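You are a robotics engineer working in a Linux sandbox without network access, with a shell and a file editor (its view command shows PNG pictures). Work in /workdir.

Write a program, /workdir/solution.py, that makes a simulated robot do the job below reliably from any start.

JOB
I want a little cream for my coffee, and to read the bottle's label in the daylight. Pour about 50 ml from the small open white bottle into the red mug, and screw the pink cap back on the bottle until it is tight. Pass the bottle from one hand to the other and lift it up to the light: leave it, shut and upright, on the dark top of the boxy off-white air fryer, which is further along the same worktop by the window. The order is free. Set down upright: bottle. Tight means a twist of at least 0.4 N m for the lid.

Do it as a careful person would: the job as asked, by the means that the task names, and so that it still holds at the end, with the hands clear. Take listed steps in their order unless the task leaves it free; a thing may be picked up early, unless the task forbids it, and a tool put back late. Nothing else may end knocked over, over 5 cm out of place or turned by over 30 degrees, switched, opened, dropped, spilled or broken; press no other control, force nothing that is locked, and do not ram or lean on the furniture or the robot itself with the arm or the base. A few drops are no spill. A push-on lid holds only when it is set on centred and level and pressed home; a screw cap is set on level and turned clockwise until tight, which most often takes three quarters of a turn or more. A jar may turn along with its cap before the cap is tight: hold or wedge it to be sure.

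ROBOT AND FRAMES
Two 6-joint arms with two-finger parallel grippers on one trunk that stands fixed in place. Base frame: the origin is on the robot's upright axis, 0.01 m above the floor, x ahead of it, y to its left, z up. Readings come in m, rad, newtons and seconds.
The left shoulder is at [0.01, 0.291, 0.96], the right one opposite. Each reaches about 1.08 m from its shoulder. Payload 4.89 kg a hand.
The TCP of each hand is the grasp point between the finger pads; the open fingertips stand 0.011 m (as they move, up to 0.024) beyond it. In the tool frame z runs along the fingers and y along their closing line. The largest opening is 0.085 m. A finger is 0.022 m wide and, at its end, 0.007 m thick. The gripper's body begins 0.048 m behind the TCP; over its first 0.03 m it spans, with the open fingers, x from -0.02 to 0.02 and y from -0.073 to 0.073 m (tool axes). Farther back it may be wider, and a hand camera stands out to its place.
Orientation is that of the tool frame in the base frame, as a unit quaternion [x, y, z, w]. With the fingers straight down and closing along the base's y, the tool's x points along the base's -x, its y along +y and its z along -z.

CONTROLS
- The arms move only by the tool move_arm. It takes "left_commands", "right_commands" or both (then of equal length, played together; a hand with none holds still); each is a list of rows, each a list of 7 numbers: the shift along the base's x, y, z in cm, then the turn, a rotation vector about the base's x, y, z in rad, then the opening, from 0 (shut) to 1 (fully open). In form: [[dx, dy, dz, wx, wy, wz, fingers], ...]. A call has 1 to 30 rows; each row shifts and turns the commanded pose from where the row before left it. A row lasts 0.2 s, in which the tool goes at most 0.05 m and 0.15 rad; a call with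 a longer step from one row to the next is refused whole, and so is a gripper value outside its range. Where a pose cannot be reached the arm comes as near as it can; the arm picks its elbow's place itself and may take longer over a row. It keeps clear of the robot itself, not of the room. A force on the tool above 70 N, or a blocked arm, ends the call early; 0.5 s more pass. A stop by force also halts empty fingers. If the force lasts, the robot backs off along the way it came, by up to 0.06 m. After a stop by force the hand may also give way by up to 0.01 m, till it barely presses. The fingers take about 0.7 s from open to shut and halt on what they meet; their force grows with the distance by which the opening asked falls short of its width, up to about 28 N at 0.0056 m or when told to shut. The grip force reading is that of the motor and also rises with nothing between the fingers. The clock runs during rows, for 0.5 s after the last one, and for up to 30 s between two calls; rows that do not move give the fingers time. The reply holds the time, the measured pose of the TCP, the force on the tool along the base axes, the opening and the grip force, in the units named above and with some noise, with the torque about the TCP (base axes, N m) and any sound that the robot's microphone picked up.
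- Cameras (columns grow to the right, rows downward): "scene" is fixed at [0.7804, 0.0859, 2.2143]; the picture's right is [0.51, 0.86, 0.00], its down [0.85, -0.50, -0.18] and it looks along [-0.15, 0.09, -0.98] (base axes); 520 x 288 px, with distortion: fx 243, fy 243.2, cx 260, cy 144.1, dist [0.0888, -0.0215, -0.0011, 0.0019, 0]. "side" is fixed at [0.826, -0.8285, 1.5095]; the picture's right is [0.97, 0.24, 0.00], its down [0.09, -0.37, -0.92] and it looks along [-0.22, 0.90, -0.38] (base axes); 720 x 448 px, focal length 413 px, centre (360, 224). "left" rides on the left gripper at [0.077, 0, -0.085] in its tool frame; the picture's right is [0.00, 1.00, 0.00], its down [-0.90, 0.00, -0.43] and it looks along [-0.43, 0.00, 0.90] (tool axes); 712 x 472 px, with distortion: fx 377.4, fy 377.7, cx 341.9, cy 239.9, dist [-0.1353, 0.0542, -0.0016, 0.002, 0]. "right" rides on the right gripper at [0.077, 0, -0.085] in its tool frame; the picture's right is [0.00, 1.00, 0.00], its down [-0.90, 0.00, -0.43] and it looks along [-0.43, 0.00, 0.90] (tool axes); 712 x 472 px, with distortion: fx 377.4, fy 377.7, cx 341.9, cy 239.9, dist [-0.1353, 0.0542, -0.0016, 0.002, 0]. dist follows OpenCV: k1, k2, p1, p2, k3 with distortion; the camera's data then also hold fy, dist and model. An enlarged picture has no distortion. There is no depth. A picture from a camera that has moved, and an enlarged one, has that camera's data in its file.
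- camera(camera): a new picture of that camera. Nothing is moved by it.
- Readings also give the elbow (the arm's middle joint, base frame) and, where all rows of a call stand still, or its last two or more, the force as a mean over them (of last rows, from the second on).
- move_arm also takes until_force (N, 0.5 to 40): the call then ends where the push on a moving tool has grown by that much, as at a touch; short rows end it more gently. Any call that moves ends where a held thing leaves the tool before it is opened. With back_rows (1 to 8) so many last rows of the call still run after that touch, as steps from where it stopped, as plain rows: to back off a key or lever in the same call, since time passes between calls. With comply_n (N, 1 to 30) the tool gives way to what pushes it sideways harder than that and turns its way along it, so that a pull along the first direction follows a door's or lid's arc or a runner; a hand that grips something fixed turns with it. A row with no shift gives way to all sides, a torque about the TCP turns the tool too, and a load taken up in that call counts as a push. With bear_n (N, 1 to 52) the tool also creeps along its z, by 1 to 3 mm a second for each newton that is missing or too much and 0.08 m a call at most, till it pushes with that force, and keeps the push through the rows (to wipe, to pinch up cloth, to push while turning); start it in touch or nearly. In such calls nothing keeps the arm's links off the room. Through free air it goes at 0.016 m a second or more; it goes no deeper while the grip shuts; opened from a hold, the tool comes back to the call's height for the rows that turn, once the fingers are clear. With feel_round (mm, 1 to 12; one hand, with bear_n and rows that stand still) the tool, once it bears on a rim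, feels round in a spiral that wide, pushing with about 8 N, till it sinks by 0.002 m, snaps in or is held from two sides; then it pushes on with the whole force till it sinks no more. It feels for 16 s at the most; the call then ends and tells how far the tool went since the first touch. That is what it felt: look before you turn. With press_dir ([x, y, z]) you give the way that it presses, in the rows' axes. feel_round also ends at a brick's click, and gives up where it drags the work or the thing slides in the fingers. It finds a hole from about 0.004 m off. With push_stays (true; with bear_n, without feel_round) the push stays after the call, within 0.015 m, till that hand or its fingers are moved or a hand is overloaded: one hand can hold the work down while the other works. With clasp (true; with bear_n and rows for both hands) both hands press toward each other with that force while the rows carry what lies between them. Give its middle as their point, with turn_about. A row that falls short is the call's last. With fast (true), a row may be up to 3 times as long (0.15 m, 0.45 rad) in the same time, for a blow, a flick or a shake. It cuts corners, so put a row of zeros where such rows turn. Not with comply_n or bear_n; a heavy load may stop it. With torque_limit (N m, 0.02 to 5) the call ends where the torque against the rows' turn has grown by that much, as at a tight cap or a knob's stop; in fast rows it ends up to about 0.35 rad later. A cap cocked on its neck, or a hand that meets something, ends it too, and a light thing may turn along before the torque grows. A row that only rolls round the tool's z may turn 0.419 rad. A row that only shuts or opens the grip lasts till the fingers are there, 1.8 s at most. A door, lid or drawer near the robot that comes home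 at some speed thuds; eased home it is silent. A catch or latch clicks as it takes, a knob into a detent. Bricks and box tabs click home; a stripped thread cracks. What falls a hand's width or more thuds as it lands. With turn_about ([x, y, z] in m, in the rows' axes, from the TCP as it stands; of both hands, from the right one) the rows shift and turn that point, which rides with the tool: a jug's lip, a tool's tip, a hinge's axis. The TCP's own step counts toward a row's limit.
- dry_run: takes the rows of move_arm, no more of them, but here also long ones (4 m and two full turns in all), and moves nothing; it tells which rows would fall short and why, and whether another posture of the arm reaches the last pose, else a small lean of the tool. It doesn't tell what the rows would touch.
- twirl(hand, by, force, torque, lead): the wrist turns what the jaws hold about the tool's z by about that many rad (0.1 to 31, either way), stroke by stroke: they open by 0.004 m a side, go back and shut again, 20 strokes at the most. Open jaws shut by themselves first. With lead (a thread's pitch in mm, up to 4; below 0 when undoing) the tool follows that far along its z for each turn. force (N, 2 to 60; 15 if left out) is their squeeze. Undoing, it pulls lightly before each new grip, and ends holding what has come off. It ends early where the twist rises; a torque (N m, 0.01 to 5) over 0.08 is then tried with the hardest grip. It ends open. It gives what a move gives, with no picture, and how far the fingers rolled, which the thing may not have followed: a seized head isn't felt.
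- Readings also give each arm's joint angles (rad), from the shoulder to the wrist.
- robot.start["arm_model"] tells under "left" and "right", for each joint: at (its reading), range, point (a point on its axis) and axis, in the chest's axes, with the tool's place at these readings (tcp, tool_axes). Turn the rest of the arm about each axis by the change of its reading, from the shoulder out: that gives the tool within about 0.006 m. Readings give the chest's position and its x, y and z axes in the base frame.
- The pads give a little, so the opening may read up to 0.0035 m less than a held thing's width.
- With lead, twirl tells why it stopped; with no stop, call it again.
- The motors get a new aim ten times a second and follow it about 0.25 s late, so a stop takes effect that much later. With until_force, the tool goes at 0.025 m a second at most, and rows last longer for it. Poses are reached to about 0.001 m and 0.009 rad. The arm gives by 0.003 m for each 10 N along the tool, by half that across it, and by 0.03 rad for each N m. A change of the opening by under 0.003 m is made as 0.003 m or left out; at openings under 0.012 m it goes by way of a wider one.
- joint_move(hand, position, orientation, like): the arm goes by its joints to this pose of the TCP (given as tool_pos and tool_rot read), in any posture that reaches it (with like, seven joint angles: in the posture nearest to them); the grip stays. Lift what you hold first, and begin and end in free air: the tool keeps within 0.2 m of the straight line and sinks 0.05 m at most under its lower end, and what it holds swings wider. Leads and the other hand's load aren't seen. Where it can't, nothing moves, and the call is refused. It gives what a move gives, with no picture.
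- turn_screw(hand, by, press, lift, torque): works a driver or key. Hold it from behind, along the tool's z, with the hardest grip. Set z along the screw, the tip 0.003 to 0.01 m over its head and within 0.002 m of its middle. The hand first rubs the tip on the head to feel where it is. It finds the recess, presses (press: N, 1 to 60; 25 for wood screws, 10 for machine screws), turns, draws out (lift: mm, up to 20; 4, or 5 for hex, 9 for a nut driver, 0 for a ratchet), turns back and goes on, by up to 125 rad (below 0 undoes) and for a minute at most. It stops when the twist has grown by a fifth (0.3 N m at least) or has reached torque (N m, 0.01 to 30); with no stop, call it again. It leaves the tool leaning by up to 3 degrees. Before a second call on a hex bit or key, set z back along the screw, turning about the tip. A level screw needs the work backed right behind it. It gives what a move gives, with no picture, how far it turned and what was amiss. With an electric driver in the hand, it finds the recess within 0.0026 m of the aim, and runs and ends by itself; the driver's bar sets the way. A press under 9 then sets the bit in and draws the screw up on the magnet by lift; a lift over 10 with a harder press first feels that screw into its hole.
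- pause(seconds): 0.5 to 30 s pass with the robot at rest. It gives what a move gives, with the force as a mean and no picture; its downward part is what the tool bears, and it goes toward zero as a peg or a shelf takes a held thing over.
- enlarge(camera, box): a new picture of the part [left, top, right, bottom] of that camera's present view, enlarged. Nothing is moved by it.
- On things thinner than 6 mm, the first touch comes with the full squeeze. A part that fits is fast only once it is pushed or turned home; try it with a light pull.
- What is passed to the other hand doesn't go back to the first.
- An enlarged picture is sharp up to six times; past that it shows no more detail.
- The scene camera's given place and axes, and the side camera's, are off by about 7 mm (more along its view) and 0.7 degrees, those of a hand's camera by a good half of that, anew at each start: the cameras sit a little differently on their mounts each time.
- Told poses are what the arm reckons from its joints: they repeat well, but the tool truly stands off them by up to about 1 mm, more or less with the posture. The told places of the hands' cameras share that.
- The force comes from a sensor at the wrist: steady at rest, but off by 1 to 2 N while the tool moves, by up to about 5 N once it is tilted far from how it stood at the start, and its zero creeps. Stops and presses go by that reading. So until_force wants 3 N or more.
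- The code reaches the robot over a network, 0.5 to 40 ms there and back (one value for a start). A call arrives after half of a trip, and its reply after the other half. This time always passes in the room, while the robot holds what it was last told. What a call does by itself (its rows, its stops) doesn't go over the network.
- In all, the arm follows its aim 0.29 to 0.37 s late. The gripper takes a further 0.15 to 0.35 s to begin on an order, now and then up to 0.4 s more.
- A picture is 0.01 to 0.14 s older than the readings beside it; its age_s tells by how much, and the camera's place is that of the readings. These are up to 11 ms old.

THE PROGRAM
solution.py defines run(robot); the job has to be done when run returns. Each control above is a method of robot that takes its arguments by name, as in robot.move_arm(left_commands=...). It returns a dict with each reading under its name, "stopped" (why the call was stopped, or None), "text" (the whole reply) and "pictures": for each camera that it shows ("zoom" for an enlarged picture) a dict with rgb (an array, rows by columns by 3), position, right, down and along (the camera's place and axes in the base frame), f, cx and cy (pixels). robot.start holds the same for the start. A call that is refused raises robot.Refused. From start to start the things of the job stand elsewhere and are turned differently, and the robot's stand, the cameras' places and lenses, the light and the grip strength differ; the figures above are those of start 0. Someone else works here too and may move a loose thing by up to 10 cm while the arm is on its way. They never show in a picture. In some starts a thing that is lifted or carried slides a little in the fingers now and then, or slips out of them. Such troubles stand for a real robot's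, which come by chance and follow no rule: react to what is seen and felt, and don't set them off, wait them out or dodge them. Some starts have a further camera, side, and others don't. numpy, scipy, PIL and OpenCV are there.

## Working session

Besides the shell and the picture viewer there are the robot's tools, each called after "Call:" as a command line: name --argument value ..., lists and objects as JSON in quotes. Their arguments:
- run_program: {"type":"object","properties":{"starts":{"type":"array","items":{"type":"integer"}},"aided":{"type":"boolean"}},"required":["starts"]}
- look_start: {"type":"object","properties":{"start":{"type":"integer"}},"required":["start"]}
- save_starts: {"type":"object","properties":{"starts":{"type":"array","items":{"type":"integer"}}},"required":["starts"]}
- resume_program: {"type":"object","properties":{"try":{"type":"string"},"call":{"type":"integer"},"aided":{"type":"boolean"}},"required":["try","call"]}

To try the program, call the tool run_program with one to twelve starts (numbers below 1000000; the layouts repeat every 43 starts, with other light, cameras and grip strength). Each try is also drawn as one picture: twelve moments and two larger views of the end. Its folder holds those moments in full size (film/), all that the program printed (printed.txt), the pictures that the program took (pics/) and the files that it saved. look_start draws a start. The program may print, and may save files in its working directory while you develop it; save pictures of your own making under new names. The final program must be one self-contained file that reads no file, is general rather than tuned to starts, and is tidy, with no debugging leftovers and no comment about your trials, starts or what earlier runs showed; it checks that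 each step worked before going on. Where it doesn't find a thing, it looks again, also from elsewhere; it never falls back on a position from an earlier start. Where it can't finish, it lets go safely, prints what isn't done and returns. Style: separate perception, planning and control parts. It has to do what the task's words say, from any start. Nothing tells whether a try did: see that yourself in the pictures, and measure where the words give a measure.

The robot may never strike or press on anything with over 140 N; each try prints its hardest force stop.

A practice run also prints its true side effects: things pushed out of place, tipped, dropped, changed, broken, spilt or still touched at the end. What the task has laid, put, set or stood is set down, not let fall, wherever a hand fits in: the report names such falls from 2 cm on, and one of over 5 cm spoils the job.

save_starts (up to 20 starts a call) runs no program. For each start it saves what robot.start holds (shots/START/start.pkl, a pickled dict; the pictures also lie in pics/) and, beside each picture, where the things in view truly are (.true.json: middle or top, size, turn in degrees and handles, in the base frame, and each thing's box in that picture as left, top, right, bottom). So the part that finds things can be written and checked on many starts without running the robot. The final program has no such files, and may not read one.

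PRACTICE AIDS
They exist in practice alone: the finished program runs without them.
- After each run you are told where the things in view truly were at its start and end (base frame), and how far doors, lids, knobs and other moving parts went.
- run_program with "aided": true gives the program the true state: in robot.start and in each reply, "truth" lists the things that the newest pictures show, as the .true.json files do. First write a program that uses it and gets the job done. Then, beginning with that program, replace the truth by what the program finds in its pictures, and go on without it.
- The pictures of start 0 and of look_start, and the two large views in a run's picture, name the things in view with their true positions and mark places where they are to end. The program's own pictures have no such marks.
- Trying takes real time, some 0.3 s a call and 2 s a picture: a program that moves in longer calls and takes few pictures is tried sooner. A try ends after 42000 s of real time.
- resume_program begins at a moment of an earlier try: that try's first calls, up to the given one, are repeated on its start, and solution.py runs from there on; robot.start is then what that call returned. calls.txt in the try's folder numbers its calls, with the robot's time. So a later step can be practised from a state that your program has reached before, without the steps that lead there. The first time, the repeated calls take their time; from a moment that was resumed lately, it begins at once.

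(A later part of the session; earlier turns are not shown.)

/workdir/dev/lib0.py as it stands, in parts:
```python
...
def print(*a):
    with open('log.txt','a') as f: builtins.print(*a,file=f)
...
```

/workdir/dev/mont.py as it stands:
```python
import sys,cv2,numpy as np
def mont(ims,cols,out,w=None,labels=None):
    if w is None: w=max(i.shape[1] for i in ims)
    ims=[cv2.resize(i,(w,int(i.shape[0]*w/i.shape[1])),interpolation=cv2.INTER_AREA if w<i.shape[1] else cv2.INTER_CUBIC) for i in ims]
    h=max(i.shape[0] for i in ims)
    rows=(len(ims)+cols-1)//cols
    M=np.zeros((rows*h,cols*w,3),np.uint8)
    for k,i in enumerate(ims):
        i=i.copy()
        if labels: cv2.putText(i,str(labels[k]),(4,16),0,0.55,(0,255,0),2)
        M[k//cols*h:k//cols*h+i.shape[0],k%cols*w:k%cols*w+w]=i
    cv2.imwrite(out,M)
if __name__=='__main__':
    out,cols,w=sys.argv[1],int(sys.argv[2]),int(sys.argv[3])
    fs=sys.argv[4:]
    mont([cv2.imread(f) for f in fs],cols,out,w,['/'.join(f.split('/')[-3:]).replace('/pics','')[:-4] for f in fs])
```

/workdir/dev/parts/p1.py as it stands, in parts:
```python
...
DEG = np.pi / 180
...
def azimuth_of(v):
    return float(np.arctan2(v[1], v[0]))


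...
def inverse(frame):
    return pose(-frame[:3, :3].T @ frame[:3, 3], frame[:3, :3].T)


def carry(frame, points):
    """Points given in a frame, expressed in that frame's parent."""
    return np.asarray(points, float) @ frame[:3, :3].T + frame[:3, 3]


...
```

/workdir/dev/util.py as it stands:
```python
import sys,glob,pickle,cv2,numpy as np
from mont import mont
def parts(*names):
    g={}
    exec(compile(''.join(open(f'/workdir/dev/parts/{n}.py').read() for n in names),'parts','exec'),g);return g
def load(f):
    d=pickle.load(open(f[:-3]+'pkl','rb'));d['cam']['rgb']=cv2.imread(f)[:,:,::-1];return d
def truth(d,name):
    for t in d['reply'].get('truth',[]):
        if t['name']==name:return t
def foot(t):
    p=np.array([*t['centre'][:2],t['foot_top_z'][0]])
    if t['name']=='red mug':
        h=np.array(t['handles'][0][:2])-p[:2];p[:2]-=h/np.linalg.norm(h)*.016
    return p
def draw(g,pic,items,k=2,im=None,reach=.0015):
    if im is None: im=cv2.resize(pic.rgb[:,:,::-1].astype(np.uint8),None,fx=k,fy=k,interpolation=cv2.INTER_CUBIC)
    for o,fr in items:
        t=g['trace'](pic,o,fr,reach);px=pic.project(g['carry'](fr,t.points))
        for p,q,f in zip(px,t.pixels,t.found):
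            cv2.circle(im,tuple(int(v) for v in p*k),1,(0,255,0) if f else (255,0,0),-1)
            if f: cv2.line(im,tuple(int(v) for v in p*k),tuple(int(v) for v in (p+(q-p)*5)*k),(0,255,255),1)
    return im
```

```bash
cd /workdir && cat dev/parts/p4c* ; cat dev/rooms.py; cat dev/t_tmp.py
```

```text
class Pouring:
    """Pours from the held bottle while the hand's camera watches the level in the mug."""

    WANTED, TOLERANCE = 50.0, 4.0  # ml
    YIELD = 8.0 / DEG  # the millilitres that run out of the bottle per radian of further tilt
    FIRST_TILT, LAST_TILT, CUT_OFF = 62 * DEG, 98 * DEG, 14 * DEG

    def __init__(self, carrier):
        self.carrier, self.scout, self.hand = carrier, carrier.scout, carrier.hand
        self.way, self.tilt, self.poured = None, self.FIRST_TILT, 0.0

    def run(self):
        hand = self.hand
        for _ in range(5):
            self.way = hand.plan.pour(hand.tool, hand.held)
            if self.way is None:
                raise Trouble("the mug is out of reach")
            hand.go(*(self.tool(tilt, high=True) for tilt in APPROACH_TILTS), step=0.025)
            try:
                done = self.scout.track(self.carrier.check(), MUG, 0.03, SEEN) and self.dose()
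            finally:
                hand.go(*(self.tool(tilt, high=True) for tilt in APPROACH_TILTS[::-1]), step=0.025)
            if done:
                return
            self.scout.seek_mug(hand)
        raise Trouble("the mug could not be kept in sight")

    def tool(self, tilt, high=False):
        return self.way.tool(self.scout.room.things[MUG], self.hand.held, tilt, high)

    def observe(self, tilt, pace):
        """Go to a tilt and let the cream run; gives whether the mug is in its place, and the level if it is seen."""
        self.hand.go(self.tool(tilt), step=0.015, angle=pace)
        self.hand.wait(1.0)
        picture = self.carrier.check()
        return self.scout.track(picture, MUG, 0.004, 0.4 * SEEN), gauge_cream(picture, self.scout.room.things[MUG])

    def dose(self):
        """Pour, cut the stream off, measure the calm level and top it up; False if the mug has gone."""
        for _ in range(5):
            if not self.trickle():
                return False
            levels = [self.observe(self.tilt - self.CUT_OFF, 0.12)[1] for _ in range(3)]
            self.poured = np.median([level for level in levels if level is not None] or [self.poured])
            if self.poured > self.WANTED - self.TOLERANCE:
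                return True
        raise Trouble("the level in the mug could not be made out")

    def trickle(self):
        """Tilt on by ever smaller steps, until the cream that is still under way will make up the rest.

        While the level is not seen, it is reckoned on from the tilt.
        """
        self.hand.go(self.tool(max(self.tilt - self.CUT_OFF, self.FIRST_TILT)), step=0.015)
        seen, gain, step = self.poured, 0.0, 0.0
        while self.poured + 0.5 * gain < self.WANTED - 0.5:
            self.tilt += step
            if self.tilt > self.LAST_TILT:
                raise Trouble("the bottle gives no more cream")
            in_place, level = self.observe(self.tilt, 0.02)
            if not in_place:
                return False
            if level is None or level < seen - 10:
                step = 0.5 * DEG
                self.poured += self.YIELD * step
            else:
                gain, seen, self.poured = max(0.0, level - self.poured), level, level
                step = self.next_step(gain)
        return True

    def next_step(self, gain):
        """The steps are long while nothing runs, and shrink with the amount that is still missing."""
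        longest = np.interp(self.tilt / DEG, (62, 76), (3.5, 1.2)) * DEG
        if self.poured < 3:
            return longest
        return np.clip(0.3 * (self.WANTED - self.poured - gain) / self.YIELD, 0.15 * DEG, longest)


class Capping:
    """Fetches the cap with the free hand and screws it onto the bottle in the other."""

    HOVER = BOTTLE_HEIGHT + 0.03  # the height of the cap's lower edge while it is aimed
    FIRST_ROLL, LAST_ROLL = -2.6, 2.65  # the stroke of the wrist
    TIGHT, TIGHT_ENOUGH = 0.6, 0.46  # N m: the twist aimed at, and the one that will do if the bottle turns along
    PUSH, GIVE = 6.0, 0.0002  # the push on the cap in N, and how far the hand yields to each newton more

    def __init__(self, carrier, hand):
        self.carrier, self.scout, self.room, self.hand = carrier, carrier.scout, carrier.room, hand
        self.grasp = None  # the pose in which the cap was picked up
        self.on_bottle = False

    @property
    def holder(self):
        return self.carrier.hand

    @property
    def height(self):
        """The height of the held cap's lower edge on the bottle."""
        return (inverse(self.holder.load) @ self.hand.load)[2, 3]

    def tool(self, height):
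        return on_neck(self.hand.tool, self.hand.held, self.holder.load, height)

    def run(self):
        """After an attempt that fails, the cap is laid down, sought anew and gripped afresh."""
        for _ in range(8):
            try:
                if self.hand.held is not None or self.fetch():
                    if self.aim() and self.screw_on():
                        return self.let_go()
                    self.put_away()
            except Slipped as slip:
                if slip.hand is self.holder:
                    self.hand.withdraw()
                    raise
                self.leave()
            self.carrier.stand_aside()
            self.scout.survey()
        raise Trouble("the cap did not go onto the bottle")

    def leave(self):
        """Open the fingers; from now on the cap is to be sought where it was picked up."""
        self.hand.open(CAP_GAP)
        self.room.things[CAP] = pose((*self.grasp[:2, 3], self.room.height))
        self.hand.withdraw()

    def fetch(self):
        """Pick the cap up; False if the fingers could not be brought round it."""
        hand, things = self.hand, self.room.things
        self.carrier.stand_aside()
        grasp = hand.plan.cap_grasp(things[CAP])
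        if grasp is None:
            raise Trouble("the cap is out of reach")
        grip, hand.opening = inverse(things[CAP]) @ grasp, CAP_GAP / FULL_GAP
        hand.rest(DOWNWARD)
        hand.go(hand.plan.over(grasp)[0])
        if not self.close_in(grip):
            hand.go(*hand.plan.over(grasp)[::-1])
            return False
        self.grasp = hand.tool
        hand.shut()
        hand.held = inverse(self.grasp) @ pose(things.pop(CAP)[:3, 3], turn(azimuth_of(-self.grasp[:3, 0]) * UP))
        if not hand.grips(CAP_RADIUS):
            raise Slipped(hand)
        for tool in hand.plan.over(self.grasp)[::-1]:
            hand.go(tool, step=0.012)
        hand.rest()
        return True

    def close_in(self, grip):
        """Bring the open fingers down round the cap in stages; False if it has moved or something is in the way."""
        hand, things, scout = self.hand, self.room.things, self.scout
        return (scout.confirm(hand, CAP)
                and hand.ease_to(hand.plan.over(things[CAP] @ grip)[1]) and scout.track(hand.look(), CAP, 0.012, SEEN)
                and hand.ease_to(things[CAP] @ grip) and scout.track(hand.look(), CAP, 0.004, 0.8 * SEEN))

    def aim(self):
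        """Hold the cap over the mouth and measure both from three sides, winding the wrist back meanwhile.

        False if they are not made out, or if the cap has slid too deep between the fingers.
        """
        hand, holder = self.hand, self.holder
        self.carrier.present()
        hand.head_for(self.tool(self.HOVER + 0.03))
        self.carrier.measure(hand.look())
        self.carrier.present()
        hand.go(self.tool(self.HOVER))
        picture, shots = hand.look(), []
        rolls = self.FIRST_ROLL + np.array([0, 0.5, 1]) * np.pi
        for roll in rolls if hand.roll < rolls[1] else rolls[::-1]:
            hand.go(*screwing(hand.tool, holder.load, roll - hand.roll), **BRISK)
            shots.append(hand.look_closer(picture, carry(holder.load, (self.HOVER - 0.015) * UP), 0.048))
        bottle, error = find_neck(shots, holder.load)
        cap = find_held_cap(shots[-1].mounted(error), hand.tool, hand.held)
        if cap.quality < 1.2 * SEEN or bottle.quality < SEEN:
            return False
        hand.held, holder.held = cap.frame, inverse(holder.tool) @ bottle.frame
        return hand.held[2, 3] > DEEPEST_CAP

    def screw_on(self):
        """Set the cap on the neck and turn it tight; if it does not go on straight, take it off again."""
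        hand = self.hand
        hand.go(self.tool(BOTTLE_HEIGHT + 0.008), step=0.008)
        free = hand.reading("force"), hand.reading("torque")
        if self.seat():
            self.on_bottle = True
            turned = self.tighten(*free)
            if turned > np.pi / 2:
                return True
            hand.play(screwing(hand.tool, hand.load, -turned - 0.3))
            self.on_bottle = False
        hand.go(self.tool(self.HOVER), step=0.005)
        return False

    def seat(self):
        """Lower the cap until it rests on the thread; where it meets the rim instead, try a little to each side.

        A last look makes sure that the cap went down with the fingers and was not pushed up between them.
        """
        hand, ring = self.hand, heading(np.array([0, 180, 90, 270]) * DEG)
        for aside in np.vstack([np.zeros(3), 0.001 * ring, 0.002 * ring @ turn(45 * DEG * UP)]):
            hand.go(shifted(self.tool(BOTTLE_HEIGHT + 0.005), aside), step=0.004)
            if not hand.lower_until_touch(shifted(self.tool(CAP_RESTING - 0.015), aside)):
                break
            if self.height < CAP_RESTING + 0.0035:
                return self.height + cap_rise(hand.look(), hand.load) < BOTTLE_HEIGHT - 0.005
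        return False

    def tighten(self, free_force, free_torque):
        """Turn under a light push until the twist tells that the cap is tight; gives the angle turned."""
        hand, turned, stopped, twists = self.hand, 0.0, None, []
        while turned < 6 * np.pi:
            twists.append((hand.reading("torque") - free_torque) @ hand.load[:3, 2])
            if twists[-1] > self.TIGHT or sum(twist > self.TIGHT_ENOUGH for twist in twists) > 6:
                return turned
            if stopped or hand.roll > self.LAST_ROLL or not self.held_squarely():
                self.grip_anew()
            surplus = hand.reading("force") - free_force - self.PUSH * UP
            angle = 0.27 if twists[-1] < 0.15 else 0.07
            stopped = hand.play(screwing(hand.tool, hand.load, angle, np.clip(self.GIVE * surplus, -0.001, 0.001)))
            turned += angle
        raise Trouble("the cap turns without getting tight")

    def square_grasp(self):
        return on_neck(self.hand.tool, SQUARE_CAP_HOLD, self.holder.load, (CAP_RESTING + CAP_HOME) / 2)

    def held_squarely(self):
        shift, rotvec = difference(self.hand.tool, self.square_grasp())
        return self.hand.grips(CAP_RADIUS) and np.linalg.norm(shift) < 0.006 and np.linalg.norm(rotvec) < 8 * DEG

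    def grip_anew(self):
        """Leave the cap on the neck, wind the wrist back, look, and take the cap squarely from above."""
        hand, holder = self.hand, self.holder
        hand.open(CAP_GAP)
        above = backed(self.square_grasp(), 0.03)
        hand.go(above, *screwing(above, holder.load, self.FIRST_ROLL - hand.roll), **BRISK)
        self.see_shut(hand.look())
        hand.go(self.square_grasp(), step=0.008)
        hand.shut()
        if not hand.grips(CAP_RADIUS):
            raise Trouble("the fingers missed the cap")
        hand.held = SQUARE_CAP_HOLD

    def let_go(self):
        hand = self.hand
        hand.open(CAP_GAP)
        hand.go(shifted(hand.tool, 0.06 * UP), step=0.015)
        self.see_shut(hand.look())
        self.carrier.outline = SHUT_BOTTLE
        hand.rest()

    def see_shut(self, picture):
        """Make sure that a picture shows the cap on the bottle, and measure the bottle in it."""
        holder = self.holder
        shut, bare = (find_held(picture, outline, holder.tool, holder.held) for outline in (SHUT_BOTTLE, BOTTLE))
        if bare.quality > shut.quality + 0.1:
            raise Trouble("the cap has not stayed on the bottle")
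        self.carrier.measure(picture, SHUT_BOTTLE)

    def put_away(self):
        """Free the hand: leave the cap on the neck, or lay it where it was picked up."""
        hand = self.hand
        if hand.held is not None and not self.on_bottle:
            hand.withdraw()
            self.carrier.stand_aside()
            hand.go(*hand.plan.over(self.grasp), shifted(self.grasp, 0.015 * UP))
            hand.lower_until_touch(shifted(self.grasp, -0.003 * UP))
        self.leave()


class Job:
    """The order of the steps. The right hand is on the mug's side, the left one on the fryer's."""

    def __init__(self, robot):
        readings, room = dict(robot.start), Room()
        self.right, self.left = (Hand(robot, readings, side, room) for side in ("right", "left"))
        self.scout = Scout(room, self.right)
        self.carrier = Carrier(self.scout, self.right, self.left)
        self.pouring, self.capping = Pouring(self.carrier), Capping(self.carrier, self.right)
        self.steps = [Step("pouring the cream", self.pouring.run),
                      Step("passing the bottle to the other hand", self.carrier.pass_over),
                      Step("screwing the cap on", self.capping.run),
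                      Step("standing the bottle on the air fryer", self.carrier.stand_on_fryer)]

    def work(self):
        self.right.rest()
        self.scout.locate_fryer(self.left)
        self.scout.survey()
        if not self.left.plan.reaches_fryer():
            self.pass_the_other_way()
        self.carry_out()

    def carry_out(self):
        """Do the steps in turn; a bottle that slips is set down and gripped afresh."""
        for _ in range(5):
            try:
                while self.steps:
                    self.carrier.hold()
                    self.steps[0].do()
                    del self.steps[0]
                return
            except Slipped:
                self.carrier.put_back()
                self.carrier.start_over()
        raise Trouble("the bottle keeps slipping")

    def pass_the_other_way(self):
        """Let the left hand pick the bottle up after the pour, so that the pass ends in the right one."""
        pour, hand_over, shut, stand = self.steps
        self.steps = [pour, Step("moving the bottle along the worktop", self.carrier.relay), shut, hand_over, stand]

    def let_go_safely(self):
        """Set down what the hands hold, and draw them back. The bottle is never let go in the air."""
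        carrier = self.carrier
        if carrier.free.opening == 0:
            attempt(self.capping.put_away)
        attempt(carrier.free.withdraw)
        for set_down in carrier.put_back, carrier.stand_on_fryer:
            if carrier.hand.held is not None:
                attempt(set_down)
        attempt(carrier.hand.withdraw)


def attempt(action):
    try:
        action()
    except Trouble as trouble:
        print(f"While letting go, {trouble}.")


def run(robot):
    job = Job(robot)
    try:
        job.work()
        print(f"Done: about {job.pouring.poured:.0f} ml are in the mug, and the shut bottle stands on the air fryer.")
    except Trouble as trouble:
        print(f"Stopped because {trouble}. Not done: {', '.join(step.name for step in job.steps)}.")
        job.let_go_safely()
from util import *
import time
np.set_printoptions(suppress=True,precision=3)
g=parts('p1','p2a','p2b','p3a','p3b');globals().update({k:v for k,v in g.items() if not k.startswith('__')})
S=pickle.load(open('shots/0/start.pkl','rb'));RR={k[5:].replace('_start',':'):v for k,v in pickle.load(open('dev/rooms.pk','rb')).items() if v}
def mk(k,T=np.eye(4)):
    r=RR[k];room=Room();room.fryer=T@r['fryer']
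    room.furnish({BOTTLE:T@r['bottle'],CAP:T@r['cap'],MUG:T@r['mug']},carry(T,r['clutter']),carry(T,r['bare']))
    return room,Planner(Arm(S,'right'),room),Planner(Arm(S,'left'),room)
az=lambda T:round(azimuth_of(T[:3,2])/DEG)
from rooms import *
for k in '031:479','031:76419':
    room,R,L=mk(k);G,gap=R.bottle_grasp(room.things[BOTTLE]);held=inverse(G)@room.things.pop(BOTTLE)
    tool=R.pour(shifted(G,.14*UP),held).tool(room.things[MUG],held,0,True);p=L.handy_place()
    print(k,'place',p,carry(inverse(room.fryer),p),'from',tool[:3,3],az(tool))
    for aside in range(-60,61,15):
        w=R.carry_to(tool,held,p,R.bearing(p)+aside*DEG,CARRY_HEIGHT);w.append(stand_off(w[-1]))
        print(aside,az(w[-1]),[round(R.cost([a,b],SIDEWAYS,obstacles=room.obstacles()),1) for a,b in zip(w,w[1:])],[R.arm.solve(t,SIDEWAYS)[0] for t in w[2:]])
print(R.arm.limits.T)
```

```bash
cd /workdir && cat dev/stands.py; cat dev/mkrooms.py; cat > dev/t_tmp.py <<'E'
from rooms import *
for k,r in RR.items():
    f=r['fryer'];F=inverse(f)
    print(k,'fryer',f[:2,3],round(azimuth_of(f[:3,0])/DEG),'robot in fryer frame',F[:2,3],'bottle',carry(F,r['bottle'][:3,3])[:2],'mug',carry(F,r['mug'][:3,3])[:2],'cap',carry(F,r['cap'][:3,3])[:2],len(r['bare']))
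E
PYTHONPATH=dev python3 dev/t_tmp.py; ls runs | tail -30
```

```text
import json,glob,numpy as np
o=[]
for d in glob.glob('shots/*'):
    T={}
    for f in glob.glob(d+'/pics/*.true.json'):
        j=json.load(open(f));T.update({t['name']:t for t in (j if isinstance(j,list) else j['things'])})
    if 'air fryer' in T: t=T['air fryer'];n=int(d[6:]);o.append((t['yaw']+90,n,n%43,t['centre'][:2]))
o.sort();print(len(o),o[:9],o[-3:],sep='\n')
"""Rebuilds the surveyed room of each dbg run -> dev/rooms.pk"""
from util import *
from multiprocessing import Pool
import os
globals().update(parts('p1','p2a','p2b','p3a','p3b'))
def one(run):
    L=open(run+'/log.txt').read().splitlines();n=lambda l:int(l[1:l.index('|')])
    try:
        b=next(i for i,l in enumerate(L) if 'survey_closely -> True' in l);a=max(i for i,l in enumerate(L[:b]) if '>> survey_closely' in l)
    except StopIteration: return run,None
    fs=sorted(glob.glob(run+'/x*right.png'));k=lambda f:int(f.split('/x')[1][:3])
    if not any(k(f)>n(L[b]) for f in fs): return run,None
    nxt=load(next(f for f in fs if k(f)>n(L[b])));r=nxt['room']
    P=[Picture(load(f)['cam']).mounted(nxt['error']) for f in fs if n(L[a])<=k(f)<=n(L[b])]
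    pl=[r[t][:3,3] for t in('bottle','cap','mug')];c,bare=map_worktop(P,(np.min(pl,0)+np.max(pl,0))/2)
    return run,dict(r,clutter=c,bare=bare)
R=pickle.load(open('dev/rooms.pk','rb')) if os.path.exists('dev/rooms.pk') else {}
runs=[r for r in sorted(glob.glob('runs/0*_start*')) if (int(r[5:8]) in(17,19) or int(r[5:8])>=28) and glob.glob(r+'/log.txt') and r not in R]
with Pool(4) as P: R.update(P.map(one,runs))
pickle.dump(R,open('dev/rooms.pk','wb'));print(sum(v is not None for v in R.values()))
028_start521
028_start522
028_start534
028_start546
029_start1001
029_start10010
029_start11011
029_start12012
029_start2002
029_start3003
029_start4004
029_start5005
029_start6006
029_start7007
029_start8008
029_start9009
030_start1001
030_start9009
031_start12944
031_start135074
031_start176141
031_start215143
031_start24813
031_start262789
031_start340536
031_start34877
031_start479
031_start51736
031_start76419
031_start95555Traceback (most recent call last):
  File "/workdir/dev/t_tmp.py", line 1, in <module>
    from rooms import *
  File "/workdir/dev/rooms.py", line 1, in <module>
    from util import *
  File "/workdir/dev/util.py", line 1, in <module>
    import sys,glob,pickle,cv2,numpy as np
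ModuleNotFoundError: No module named 'cv2'
```

```bash
cd /workdir && cat dev/dbg.py; cat dev/util.py; cat dev/ed.py; grep -n "def map_worktop" -A45 dev/parts/p2*.py
```

```text
# ---- development logging (not part of the final program)
import pickle as _pk, time as _tm, traceback as _tb
_S={'n':0,'t':0,'truth':{},'call':0}
def LOG(*a):
    with open('log.txt','a') as f: print(f"[{_S['call']}|{_S['t']:.1f}]",*a,file=f)
def _f(x):
    if isinstance(x,Sighting): return f"q={x.quality:.2f} {_f(x.frame)}"
    if isinstance(x,np.ndarray) and x.shape==(4,4): return f"{np.round(x[:3,3]*1000,1).tolist()} z{np.round(x[:3,2],3).tolist()}"
    if isinstance(x,np.ndarray): return str(np.round(x,4).tolist()) if x.size<12 else str(x.shape)
    if isinstance(x,float): return f"{x:.4f}"
    if isinstance(x,(tuple,list)): return '('+', '.join(_f(v) for v in x[:6])+')'
    if isinstance(x,dict): return _f(list(x.values()))
    if callable(x): return getattr(x,'__name__','')[:-8]
    return x.side if isinstance(x,Hand) else '' if isinstance(x,(Picture,Job)) else str(x)
def _wrap(fn,name,enter=False):
    def w(*a,**k):
        if enter: LOG('>>',name)
        try: r=fn(*a,**k)
        except Trouble as e: LOG('!!',name,e);raise
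        if _S.get('mute'):
            if name=='find_near':_S['q']=round(r.quality,2)
        elif not enter or r is not None: LOG(name,*[_f(v) for v in a if callable(v)],'->',_f(r))
        return r
    return w
for _n in list(globals()):
    if _n.startswith(('find_','gauge_','cap_rise')) and _n!='find_anywhere' or _n=='calibrate': globals()[_n]=_wrap(globals()[_n],_n)
for _c in [v for k,v in list(globals().items()) if k in ('Job','Pouring','Capping','Scout','Carrier')]:
    for _n,_v in list(vars(_c).items()):
        if callable(_v) and not isinstance(_v,staticmethod) and not _n.startswith('_') and _n not in('check','measure','tool','track','spot','observe','hold','square_grasp','held_squarely','make_way','in_view','next_step'): setattr(_c,_n,_wrap(_v,_n,True))
_call=Hand.call;_H=[]
def _lc(self,control,**a):
    if self not in _H:_H.append(self)
    _S['call']+=1;r=_call(self,control,**a);R=self.readings;_S['t']=R['time_s']
    if r: LOG('STOP',self.side,control,r) if 'as much as was asked' not in r else LOG('   touch',r[:18])
    if control in('camera','enlarge'):
        k='zoom' if control=='enlarge' else a['camera'];pc=R['pictures'][k];n=f"x{_S['call']:03d}_{a['camera']}{'Z'*(k=='zoom')}"
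        cv2.imwrite(n+'.png',np.asarray(pc['rgb'])[:,:,::-1])
        _pk.dump(dict(cam={k:v for k,v in pc.items() if k!='rgb'},reply={k:v for k,v in R.items() if k not in('pictures','arm_model')},error=self.mount_error,held=self.held,tool=self.tool,room=dict(height=self.plan.room.height,fryer=self.plan.room.fryer,**{k.__name__[:-8]:v for k,v in self.plan.room.things.items()}),helds={h.side:h.held for h in _H}),open(n+'.pkl','wb'))
    for t in R.get('truth',[]):
        if t['name'] in('cream bottle','lid','red mug') and control in('camera','enlarge','pause') and not(_S.get('mute') and t['name']=='cream bottle'):
            v=(t['centre'],t['tilt'])
            if _S['truth'].get(t['name'])!=v: _S['truth'][t['name']]=v;LOG('   T',t['name'],*v)
    import sys as _sy
    fr=_sy._getframe();names=[]
    while fr: names.append(fr.f_code.co_name);fr=fr.f_back
    if {'tighten','lower_until_touch','shut','open'}&set(names):
        LOG('   F',self.side,control,np.round(np.array(R[self.side+'_tool_pos'])*1000,1).tolist(),'R',R['right_force'],R['right_torque'][2],R['right_finger_gap'],'L',R['left_force'],R['left_torque'][2],R['left_finger_gap'],'roll',round(self.roll,2))
    if control not in('camera','enlarge'):
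        for l in R.get('text','').splitlines():
            if any(w in l.lower() for w in('sound','heard','thud','click','crack','short','micro')): LOG('TEXT',l[:200])
    return r
Hand.call=_lc
_obs=Pouring.observe
def _o(self,tilt,pace):
    _S['mute']=1
    try: r=_obs(self,tilt,pace)
    finally: _S['mute']=0
    LOG('OBS',round(tilt/DEG,1),r[0],None if r[1] is None else round(r[1],1),'q',_S.get('q'),'grip',round(inverse(self.hand.held)[2,3]*1000,1));return r
Pouring.observe=_o
import sys,glob,pickle,cv2,numpy as np
from mont import mont
def parts(*names):
    g={}
    exec(compile(''.join(open(f'/workdir/dev/parts/{n}.py').read() for n in names),'parts','exec'),g);return g
def load(f):
    d=pickle.load(open(f[:-3]+'pkl','rb'));d['cam']['rgb']=cv2.imread(f)[:,:,::-1];return d
def truth(d,name):
    for t in d['reply'].get('truth',[]):
        if t['name']==name:return t
def foot(t):
    p=np.array([*t['centre'][:2],t['foot_top_z'][0]])
    if t['name']=='red mug':
        h=np.array(t['handles'][0][:2])-p[:2];p[:2]-=h/np.linalg.norm(h)*.016
    return p
def draw(g,pic,items,k=2,im=None,reach=.0015):
    if im is None: im=cv2.resize(pic.rgb[:,:,::-1].astype(np.uint8),None,fx=k,fy=k,interpolation=cv2.INTER_CUBIC)
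    for o,fr in items:
        t=g['trace'](pic,o,fr,reach);px=pic.project(g['carry'](fr,t.points))
        for p,q,f in zip(px,t.pixels,t.found):
            cv2.circle(im,tuple(int(v) for v in p*k),1,(0,255,0) if f else (255,0,0),-1)
            if f: cv2.line(im,tuple(int(v) for v in p*k),tuple(int(v) for v in (p+(q-p)*5)*k),(0,255,255),1)
    return im
def sub(f,a,b):
    f=f if '/' in f else f'/workdir/dev/parts/{f}.py'
    s=open(f).read(); assert s.count(a)==1,(f,s.count(a),a); open(f,'w').write(s.replace(a,b))
def span(f,a,b,new):
    """replace from start of a up to start of b (None = end)"""
    f=f if '/' in f else f'/workdir/dev/parts/{f}.py'
    s=open(f).read(); assert s.count(a)==1,(f,s.count(a),a); i=s.index(a); j=len(s) if b is None else s.index(b,i+1); open(f,'w').write(s[:i]+new+s[j:])
dev/parts/p2b.py:86:def map_worktop(pictures, middle):
dev/parts/p2b.py-87-    """The points over the worktop that may be taken up, and the places on it with room for the bottle.
dev/parts/p2b.py-88-
dev/parts/p2b.py-89-    A point is free if some picture shows bare wood behind it, or behind a point under it.
dev/parts/p2b.py-90-    """
dev/parts/p2b.py-91-    places = (middle + square(0.5, 0.01)).reshape(101, 101, 3)
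dev/parts/p2b.py-92-    points = places[:, :, None] + np.arange(0.0, 0.17, 0.01)[:, None] * UP
dev/parts/p2b.py-93-    taken = ~np.any([sample(picture.wood, picture.project(points)) for picture in pictures], axis=0)
dev/parts/p2b.py-94-    cells_into = ndimage.distance_transform_edt
dev/parts/p2b.py-95-    from_border = cells_into(cells_into(taken[..., 0]) <= 12) - 12
dev/parts/p2b.py-96-    standing = np.logical_and.accumulate(taken, axis=2) & (from_border > 2)[..., None]
dev/parts/p2b.py-97-    return points[standing], places[(cells_into(~taken[..., 0]) > 3.5) & (from_border > 4.5)]
dev/parts/p2b.py-98-
dev/parts/p2b.py-99-
dev/parts/p2b.py-100-def find_held(picture, outline, tool, held):
dev/parts/p2b.py-101-    """The bottle's pose in a hand, where it may have slid between the pads, tipped or leant to one side."""
dev/parts/p2b.py-102-    def fitted(guess, spread, *reaches):
dev/parts/p2b.py-103-        x, shares = fit(lambda x: [(picture, outline, nudged(tool, x) @ guess)], spread, (*reaches, 0.0015, 0.00075))
dev/parts/p2b.py-104-        return Sighting(nudged(pose(), x) @ guess, shares[0])
dev/parts/p2b.py-105-
dev/parts/p2b.py-106-    unchanged = fitted(held, (0.004, 0.0015, 0.003, 0.01, 0.06, 0.015), 0.003)
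dev/parts/p2b.py-107-    if unchanged.quality > 0.75:
dev/parts/p2b.py-108-        return unchanged
dev/parts/p2b.py-109-    guesses = [tool @ pose(axes=turn((0, tip, lean))) @ held @ pose(slide * UP)
dev/parts/p2b.py-110-               for tip in np.arange(-15, 16, 5) * DEG for lean in np.array([-6, 0, 6]) * DEG
dev/parts/p2b.py-111-               for slide in np.arange(-0.06, 0.016, 0.015)]
dev/parts/p2b.py-112-    shifts = square(0.008, 0.002) @ np.array([(tool @ held)[:3, 2], 1.25 * tool[:3, 2], tool[:3, 1]])
dev/parts/p2b.py-113-    slipped = best_of(fitted(inverse(tool) @ frame, (0.004, 0.002, 0.004, 0.01, 0.06, 0.06), 0.004, 0.003)
dev/parts/p2b.py-114-                      for frame in candidates(picture, outline, guesses, shifts, 0.002))
dev/parts/p2b.py-115-    return slipped if slipped.quality > unchanged.quality + 0.1 else unchanged
dev/parts/p2b.py-116-
dev/parts/p2b.py-117-
dev/parts/p2b.py-118-def align_camera(picture, outline, seen, known):
dev/parts/p2b.py-119-    """The mount error that accounts for seeing a thing at one pose while it is known to be at another."""
dev/parts/p2b.py-120-    return fit(lambda x: [(picture.mounted(x), outline, known)], MOUNT_SPREAD, (0.002, 0.0012),
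dev/parts/p2b.py-121-               [trace(picture, outline, seen, 0.0015)])[0]
dev/parts/p2b.py-122-
dev/parts/p2b.py-123-
dev/parts/p2b.py-124-def find_held_cap(picture, tool, held):
dev/parts/p2b.py-125-    """The cap's pose in a hand, where it may have slid anywhere between the pads or tipped about the closing line."""
dev/parts/p2b.py-126-    cap = pose(carry(tool, (0, 0, 0.012)), (tool @ held)[:3, :3])
dev/parts/p2b.py-127-    shifts = square(0.026, 0.001) * (0.7, 1, 0) @ tool[:3, [0, 2, 1]].T
dev/parts/p2b.py-128-    straight = search(picture, CAP, [cap], shifts, 0.001, (0.002, 0.002, 0.002, 0, 0, 0))
dev/parts/p2b.py-129-    tipped = search(picture, CAP, [nudged(cap, (0, 0, 0, 0, tip, 0)) for tip in (-0.15, -0.05, 0.05, 0.15)],
dev/parts/p2b.py-130-                    shifts, 0.001, (0.002, 0.002, 0.002, 0, 0.1, 0))
dev/parts/p2b.py-131-    best = tipped if tipped.quality > straight.quality + 0.2 else straight
```

```bash
cd /workdir && python3 dev/t_tmp.py; grep -n "relay" -B6 -A14 runs/031_start479/log.txt | cut -c1-200 | head -60
```

```text
017:10 fryer [0.924 0.249] -4 robot in fryer frame [-0.906 -0.311] bottle [ 0.003 -0.421] mug [ 0.03  -0.599] cap [-0.109 -0.403] 961
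017:18 fryer [0.888 0.323] 0 robot in fryer frame [-0.886 -0.329] bottle [ 0.014 -0.42 ] mug [ 0.    -0.614] cap [-0.11  -0.409] 968
017:473 fryer [0.836 0.41 ] 5 robot in fryer frame [-0.871 -0.33 ] bottle [-0.058 -0.498] mug [ 0.041 -0.627] cap [-0.109 -0.405] 1001
017:474 fryer [0.868 0.449] 6 robot in fryer frame [-0.909 -0.357] bottle [-0.043 -0.492] mug [-0.18  -0.661] cap [-0.112 -0.409] 930
017:475 fryer [0.783 0.398] -4 robot in fryer frame [-0.754 -0.45 ] bottle [ 0.146 -0.48 ] mug [ 0.189 -0.59 ] cap [ 0.025 -0.437] 1018
017:478 fryer [0.79  0.338] 4 robot in fryer frame [-0.813 -0.281] bottle [-0.003 -0.472] mug [-0.097 -0.592] cap [-0.1   -0.404] 891
017:480 fryer [0.819 0.372] 2 robot in fryer frame [-0.832 -0.342] bottle [-0.033 -0.388] mug [ 0.036 -0.56 ] cap [-0.102 -0.404] 1051
017:481 fryer [0.895 0.183] -6 robot in fryer frame [-0.869 -0.282] bottle [-0.017 -0.463] mug [-0.03  -0.593] cap [-0.112 -0.411] 863
017:482 fryer [0.87 0.25] -9 robot in fryer frame [-0.82  -0.385] bottle [ 0.1   -0.475] mug [-0.    -0.585] cap [-0.03 -0.42] 883
017:483 fryer [0.93  0.249] -4 robot in fryer frame [-0.91  -0.314] bottle [-0.001 -0.423] mug [ 0.026 -0.601] cap [-0.113 -0.405] 947
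019:474 fryer [0.865 0.447] 6 robot in fryer frame [-0.906 -0.356] bottle [-0.039 -0.49 ] mug [-0.177 -0.659] cap [-0.109 -0.407] 920
019:476 fryer [0.853 0.288] 6 robot in fryer frame [-0.88  -0.192] bottle [-0.054 -0.427] mug [-0.131 -0.548] cap [-0.125 -0.412] 984
019:477 fryer [0.883 0.273] -9 robot in fryer frame [-0.827 -0.413] bottle [ 0.083 -0.436] mug [-0.065 -0.683] cap [-0.031 -0.412] 880
019:478 fryer [0.791 0.338] 4 robot in fryer frame [-0.814 -0.281] bottle [-0.004 -0.472] mug [-0.098 -0.592] cap [-0.102 -0.404] 891
019:482 fryer [0.87  0.251] -9 robot in fryer frame [-0.82  -0.384] bottle [ 0.1   -0.476] mug [-0.001 -0.585] cap [-0.03  -0.421] 871
019:484 fryer [0.869 0.215] -5 robot in fryer frame [-0.85  -0.283] bottle [ 0.017 -0.428] mug [-0.094 -0.665] cap [-0.107 -0.406] 958
019:485 fryer [0.883 0.198] -5 robot in fryer frame [-0.864 -0.27 ] bottle [ 0.006 -0.479] mug [-0.058 -0.667] cap [-0.106 -0.41 ] 937
019:486 fryer [0.841 0.319] 2 robot in fryer frame [-0.851 -0.292] bottle [-0.041 -0.482] mug [-0.049 -0.662] cap [-0.115 -0.411] 964
019:487 fryer [0.863 0.239] -5 robot in fryer frame [-0.84  -0.312] bottle [-0.039 -0.446] mug [-0.132 -0.619] cap [-0.111 -0.415] 912
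019:488 fryer [0.847 0.191] -5 robot in fryer frame [-0.827 -0.265] bottle [-0.04  -0.477] mug [-0.166 -0.573] cap [-0.114 -0.407] 850
019:489 fryer [0.852 0.293] -6 robot in fryer frame [-0.817 -0.382] bottle [ 0.065 -0.446] mug [-0.08  -0.555] cap [-0.032 -0.409] 777
028:510 fryer [0.88  0.226] -5 robot in fryer frame [-0.859 -0.295] bottle [-0.039 -0.386] mug [-0.091 -0.593] cap [-0.109 -0.4  ] 928
028:511 fryer [0.788 0.299] -8 robot in fryer frame [-0.742 -0.4  ] bottle [ 0.131 -0.483] mug [ 0.06  -0.608] cap [-0.001 -0.412] 862
028:512 fryer [0.845 0.319] 1 robot in fryer frame [-0.849 -0.307] bottle [-0.032 -0.461] mug [-0.145 -0.559] cap [-0.108 -0.406] 878
028:513 fryer [0.821 0.381] -1 robot in fryer frame [-0.813 -0.398] bottle [ 0.021 -0.479] mug [-0.064 -0.613] cap [-0.068 -0.408] 866
028:514 fryer [0.826 0.202] -12 robot in fryer frame [-0.768 -0.364] bottle [ 0.068 -0.448] mug [-0.051 -0.565] cap [-0.038 -0.383] 754
028:515 fryer [0.808 0.434] 6 robot in fryer frame [-0.851 -0.343] bottle [-0.06  -0.495] mug [-0.026 -0.611] cap [-0.116 -0.411] 1028
028:516 fryer [0.845 0.421] 5 robot in fryer frame [-0.879 -0.345] bottle [-0.066 -0.507] mug [ 0.033 -0.635] cap [-0.118 -0.414] 998
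028:519 fryer [0.854 0.289] 6 robot in fryer frame [-0.88  -0.193] bottle [-0.052 -0.427] mug [-0.13  -0.548] cap [-0.124 -0.413] 966
028:521 fryer [0.802 0.346] 4 robot in fryer frame [-0.826 -0.283] bottle [-0.018 -0.478] mug [-0.112 -0.598] cap [-0.115 -0.41 ] 895
028:522 fryer [0.914 0.287] -1 robot in fryer frame [-0.91  -0.298] bottle [-0.006 -0.477] mug [-0.159 -0.617] cap [-0.114 -0.412] 938
028:534 fryer [0.889 0.326] -1 robot in fryer frame [-0.886 -0.336] bottle [ 0.015 -0.424] mug [ 0.002 -0.618] cap [-0.109 -0.414] 946
028:546 fryer [0.895 0.31 ] 1 robot in fryer frame [-0.901 -0.294] bottle [ 0.005 -0.449] mug [-0.009 -0.622] cap [-0.103 -0.408] 934
030:1001 fryer [0.882 0.194] -5 robot in fryer frame [-0.862 -0.267] bottle [ 0.009 -0.474] mug [-0.055 -0.663] cap [-0.103 -0.405] 957
030:9009 fryer [0.894 0.245] -6 robot in fryer frame [-0.861 -0.343] bottle [-0.024 -0.44 ] mug [-0.077 -0.616] cap [-0.102 -0.4  ] 922
031:12944 fryer [0.871 0.434] 5 robot in fryer frame [-0.906 -0.354] bottle [-0.038 -0.481] mug [-0.174 -0.651] cap [-0.108 -0.399] 945
031:135074 fryer [0.869 0.22 ] -5 robot in fryer frame [-0.848 -0.29 ] bottle [ 0.018 -0.432] mug [-0.091 -0.668] cap [-0.105 -0.41 ] 899
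031:176141 fryer [0.839 0.321] 2 robot in fryer frame [-0.848 -0.295] bottle [-0.038 -0.486] mug [-0.046 -0.666] cap [-0.111 -0.414] 951
031:215143 fryer [0.861 0.228] -5 robot in fryer frame [-0.836 -0.308] bottle [-0.033 -0.434] mug [-0.124 -0.609] cap [-0.106 -0.405] 890
031:24813 fryer [0.792 0.398] -4 robot in fryer frame [-0.759 -0.458] bottle [ 0.141 -0.476] mug [ 0.185 -0.586] cap [ 0.019 -0.435] 1003
031:262789 fryer [0.844 0.287] -6 robot in fryer frame [-0.811 -0.37 ] bottle [ 0.07  -0.439] mug [-0.075 -0.546] cap [-0.027 -0.401] 798
031:340536 fryer [0.858 0.219] -7 robot in fryer frame [-0.823 -0.327] bottle [-0.053 -0.511] mug [-0.152 -0.556] cap [-0.114 -0.407] 902
031:34877 fryer [0.881 0.263] -10 robot in fryer frame [-0.825 -0.407] bottle [ 0.085 -0.426] mug [-0.062 -0.673] cap [-0.029 -0.401] 886
031:479 fryer [ 0.858 -0.445] -46 robot in fryer frame [-0.918 -0.302] bottle [-0.012 -0.481] mug [-0.164 -0.62 ] cap [-0.119 -0.416] 939
031:51736 fryer [0.82 0.37] 3 robot in fryer frame [-0.837 -0.329] bottle [-0.038 -0.385] mug [ 0.029 -0.558] cap [-0.107 -0.4  ] 964
031:76419 fryer [ 0.762 -0.5  ] -51 robot in fryer frame [-0.867 -0.28 ] bottle [-0.018 -0.463] mug [-0.032 -0.593] cap [-0.113 -0.411] 947
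031:95555 fryer [0.869 0.248] -9 robot in fryer frame [-0.822 -0.377] bottle [ 0.098 -0.472] mug [-0.003 -0.581] cap [-0.032 -0.417] 825
63-[95|112.3] OBS 83.5 True 49.7 q 0.42 grip 78.5
64-[95|112.3] trickle -> True
65-[98|115.1] OBS 69.5 True 50.5 q 0.48 grip 78.3
66-[101|117.4] OBS 69.5 True 50.5 q 0.47 grip 78.1
67-[104|119.8] OBS 69.5 True 50.5 q 0.5 grip 78.2
68-[104|119.8] dose -> True
69:[105|122.8] >> relay
70-[105|122.8] >> put_back
71-[106|125.6]    T cream bottle [0.308, -0.748, 1.127] 0
72-[107|125.6] find_held bottle -> q=0.93 [-77.8, -0.5, 10.8] z[0.991, -0.008, -0.135]
73-[107|125.6] >> bring
74-[107|125.6] !! bring the place for the bottle is out of reach
75-[107|125.6] !! put_back the place for the bottle is out of reach
76:[107|125.6] !! relay the place for the bottle is out of reach
77-[107|125.6] !! carry_out the place for the bottle is out of reach
78-[107|125.6] !! work the place for the bottle is out of reach
79-[107|125.6] >> let_go_safely
80-[109|128.4] >> put_back
81-[111|129.9] find_held bottle -> q=0.94 [-77.8, -0.5, 10.7] z[0.991, -0.008, -0.135]
82-[111|129.9] >> bring
83-[113|132.4]    T cream bottle [0.505, -0.773, 1.127] 0
84-[113|132.4] find_held bottle -> q=0.95 [-77.6, -0.4, 10.9] z[0.991, -0.009, -0.132]
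85-[113|132.4] bring -> [0.5055, -0.7736, 0.9066]
86-[113|132.4] >> set_down
87-[115|140.8]    touch stopped in row 27 
88-[115|140.8]    F right move_arm [504.9, -775.6, 983.9] R [1.9, -2.4, 2.5] 0.09 0.0593 L [-0.4, -0.6, 0.7] 0.0 0.0853 roll -0.05
89-[116|142.1]    touch stopped in row 4 (
90-[116|142.1]    F right move_arm [504.9, -775.6, 983.9] R [1.8, -2.3, 2.8] 0.09 0.0593 L [-0.4, -0.7, 0.5] 0.01 0.0853 roll -0.05
```

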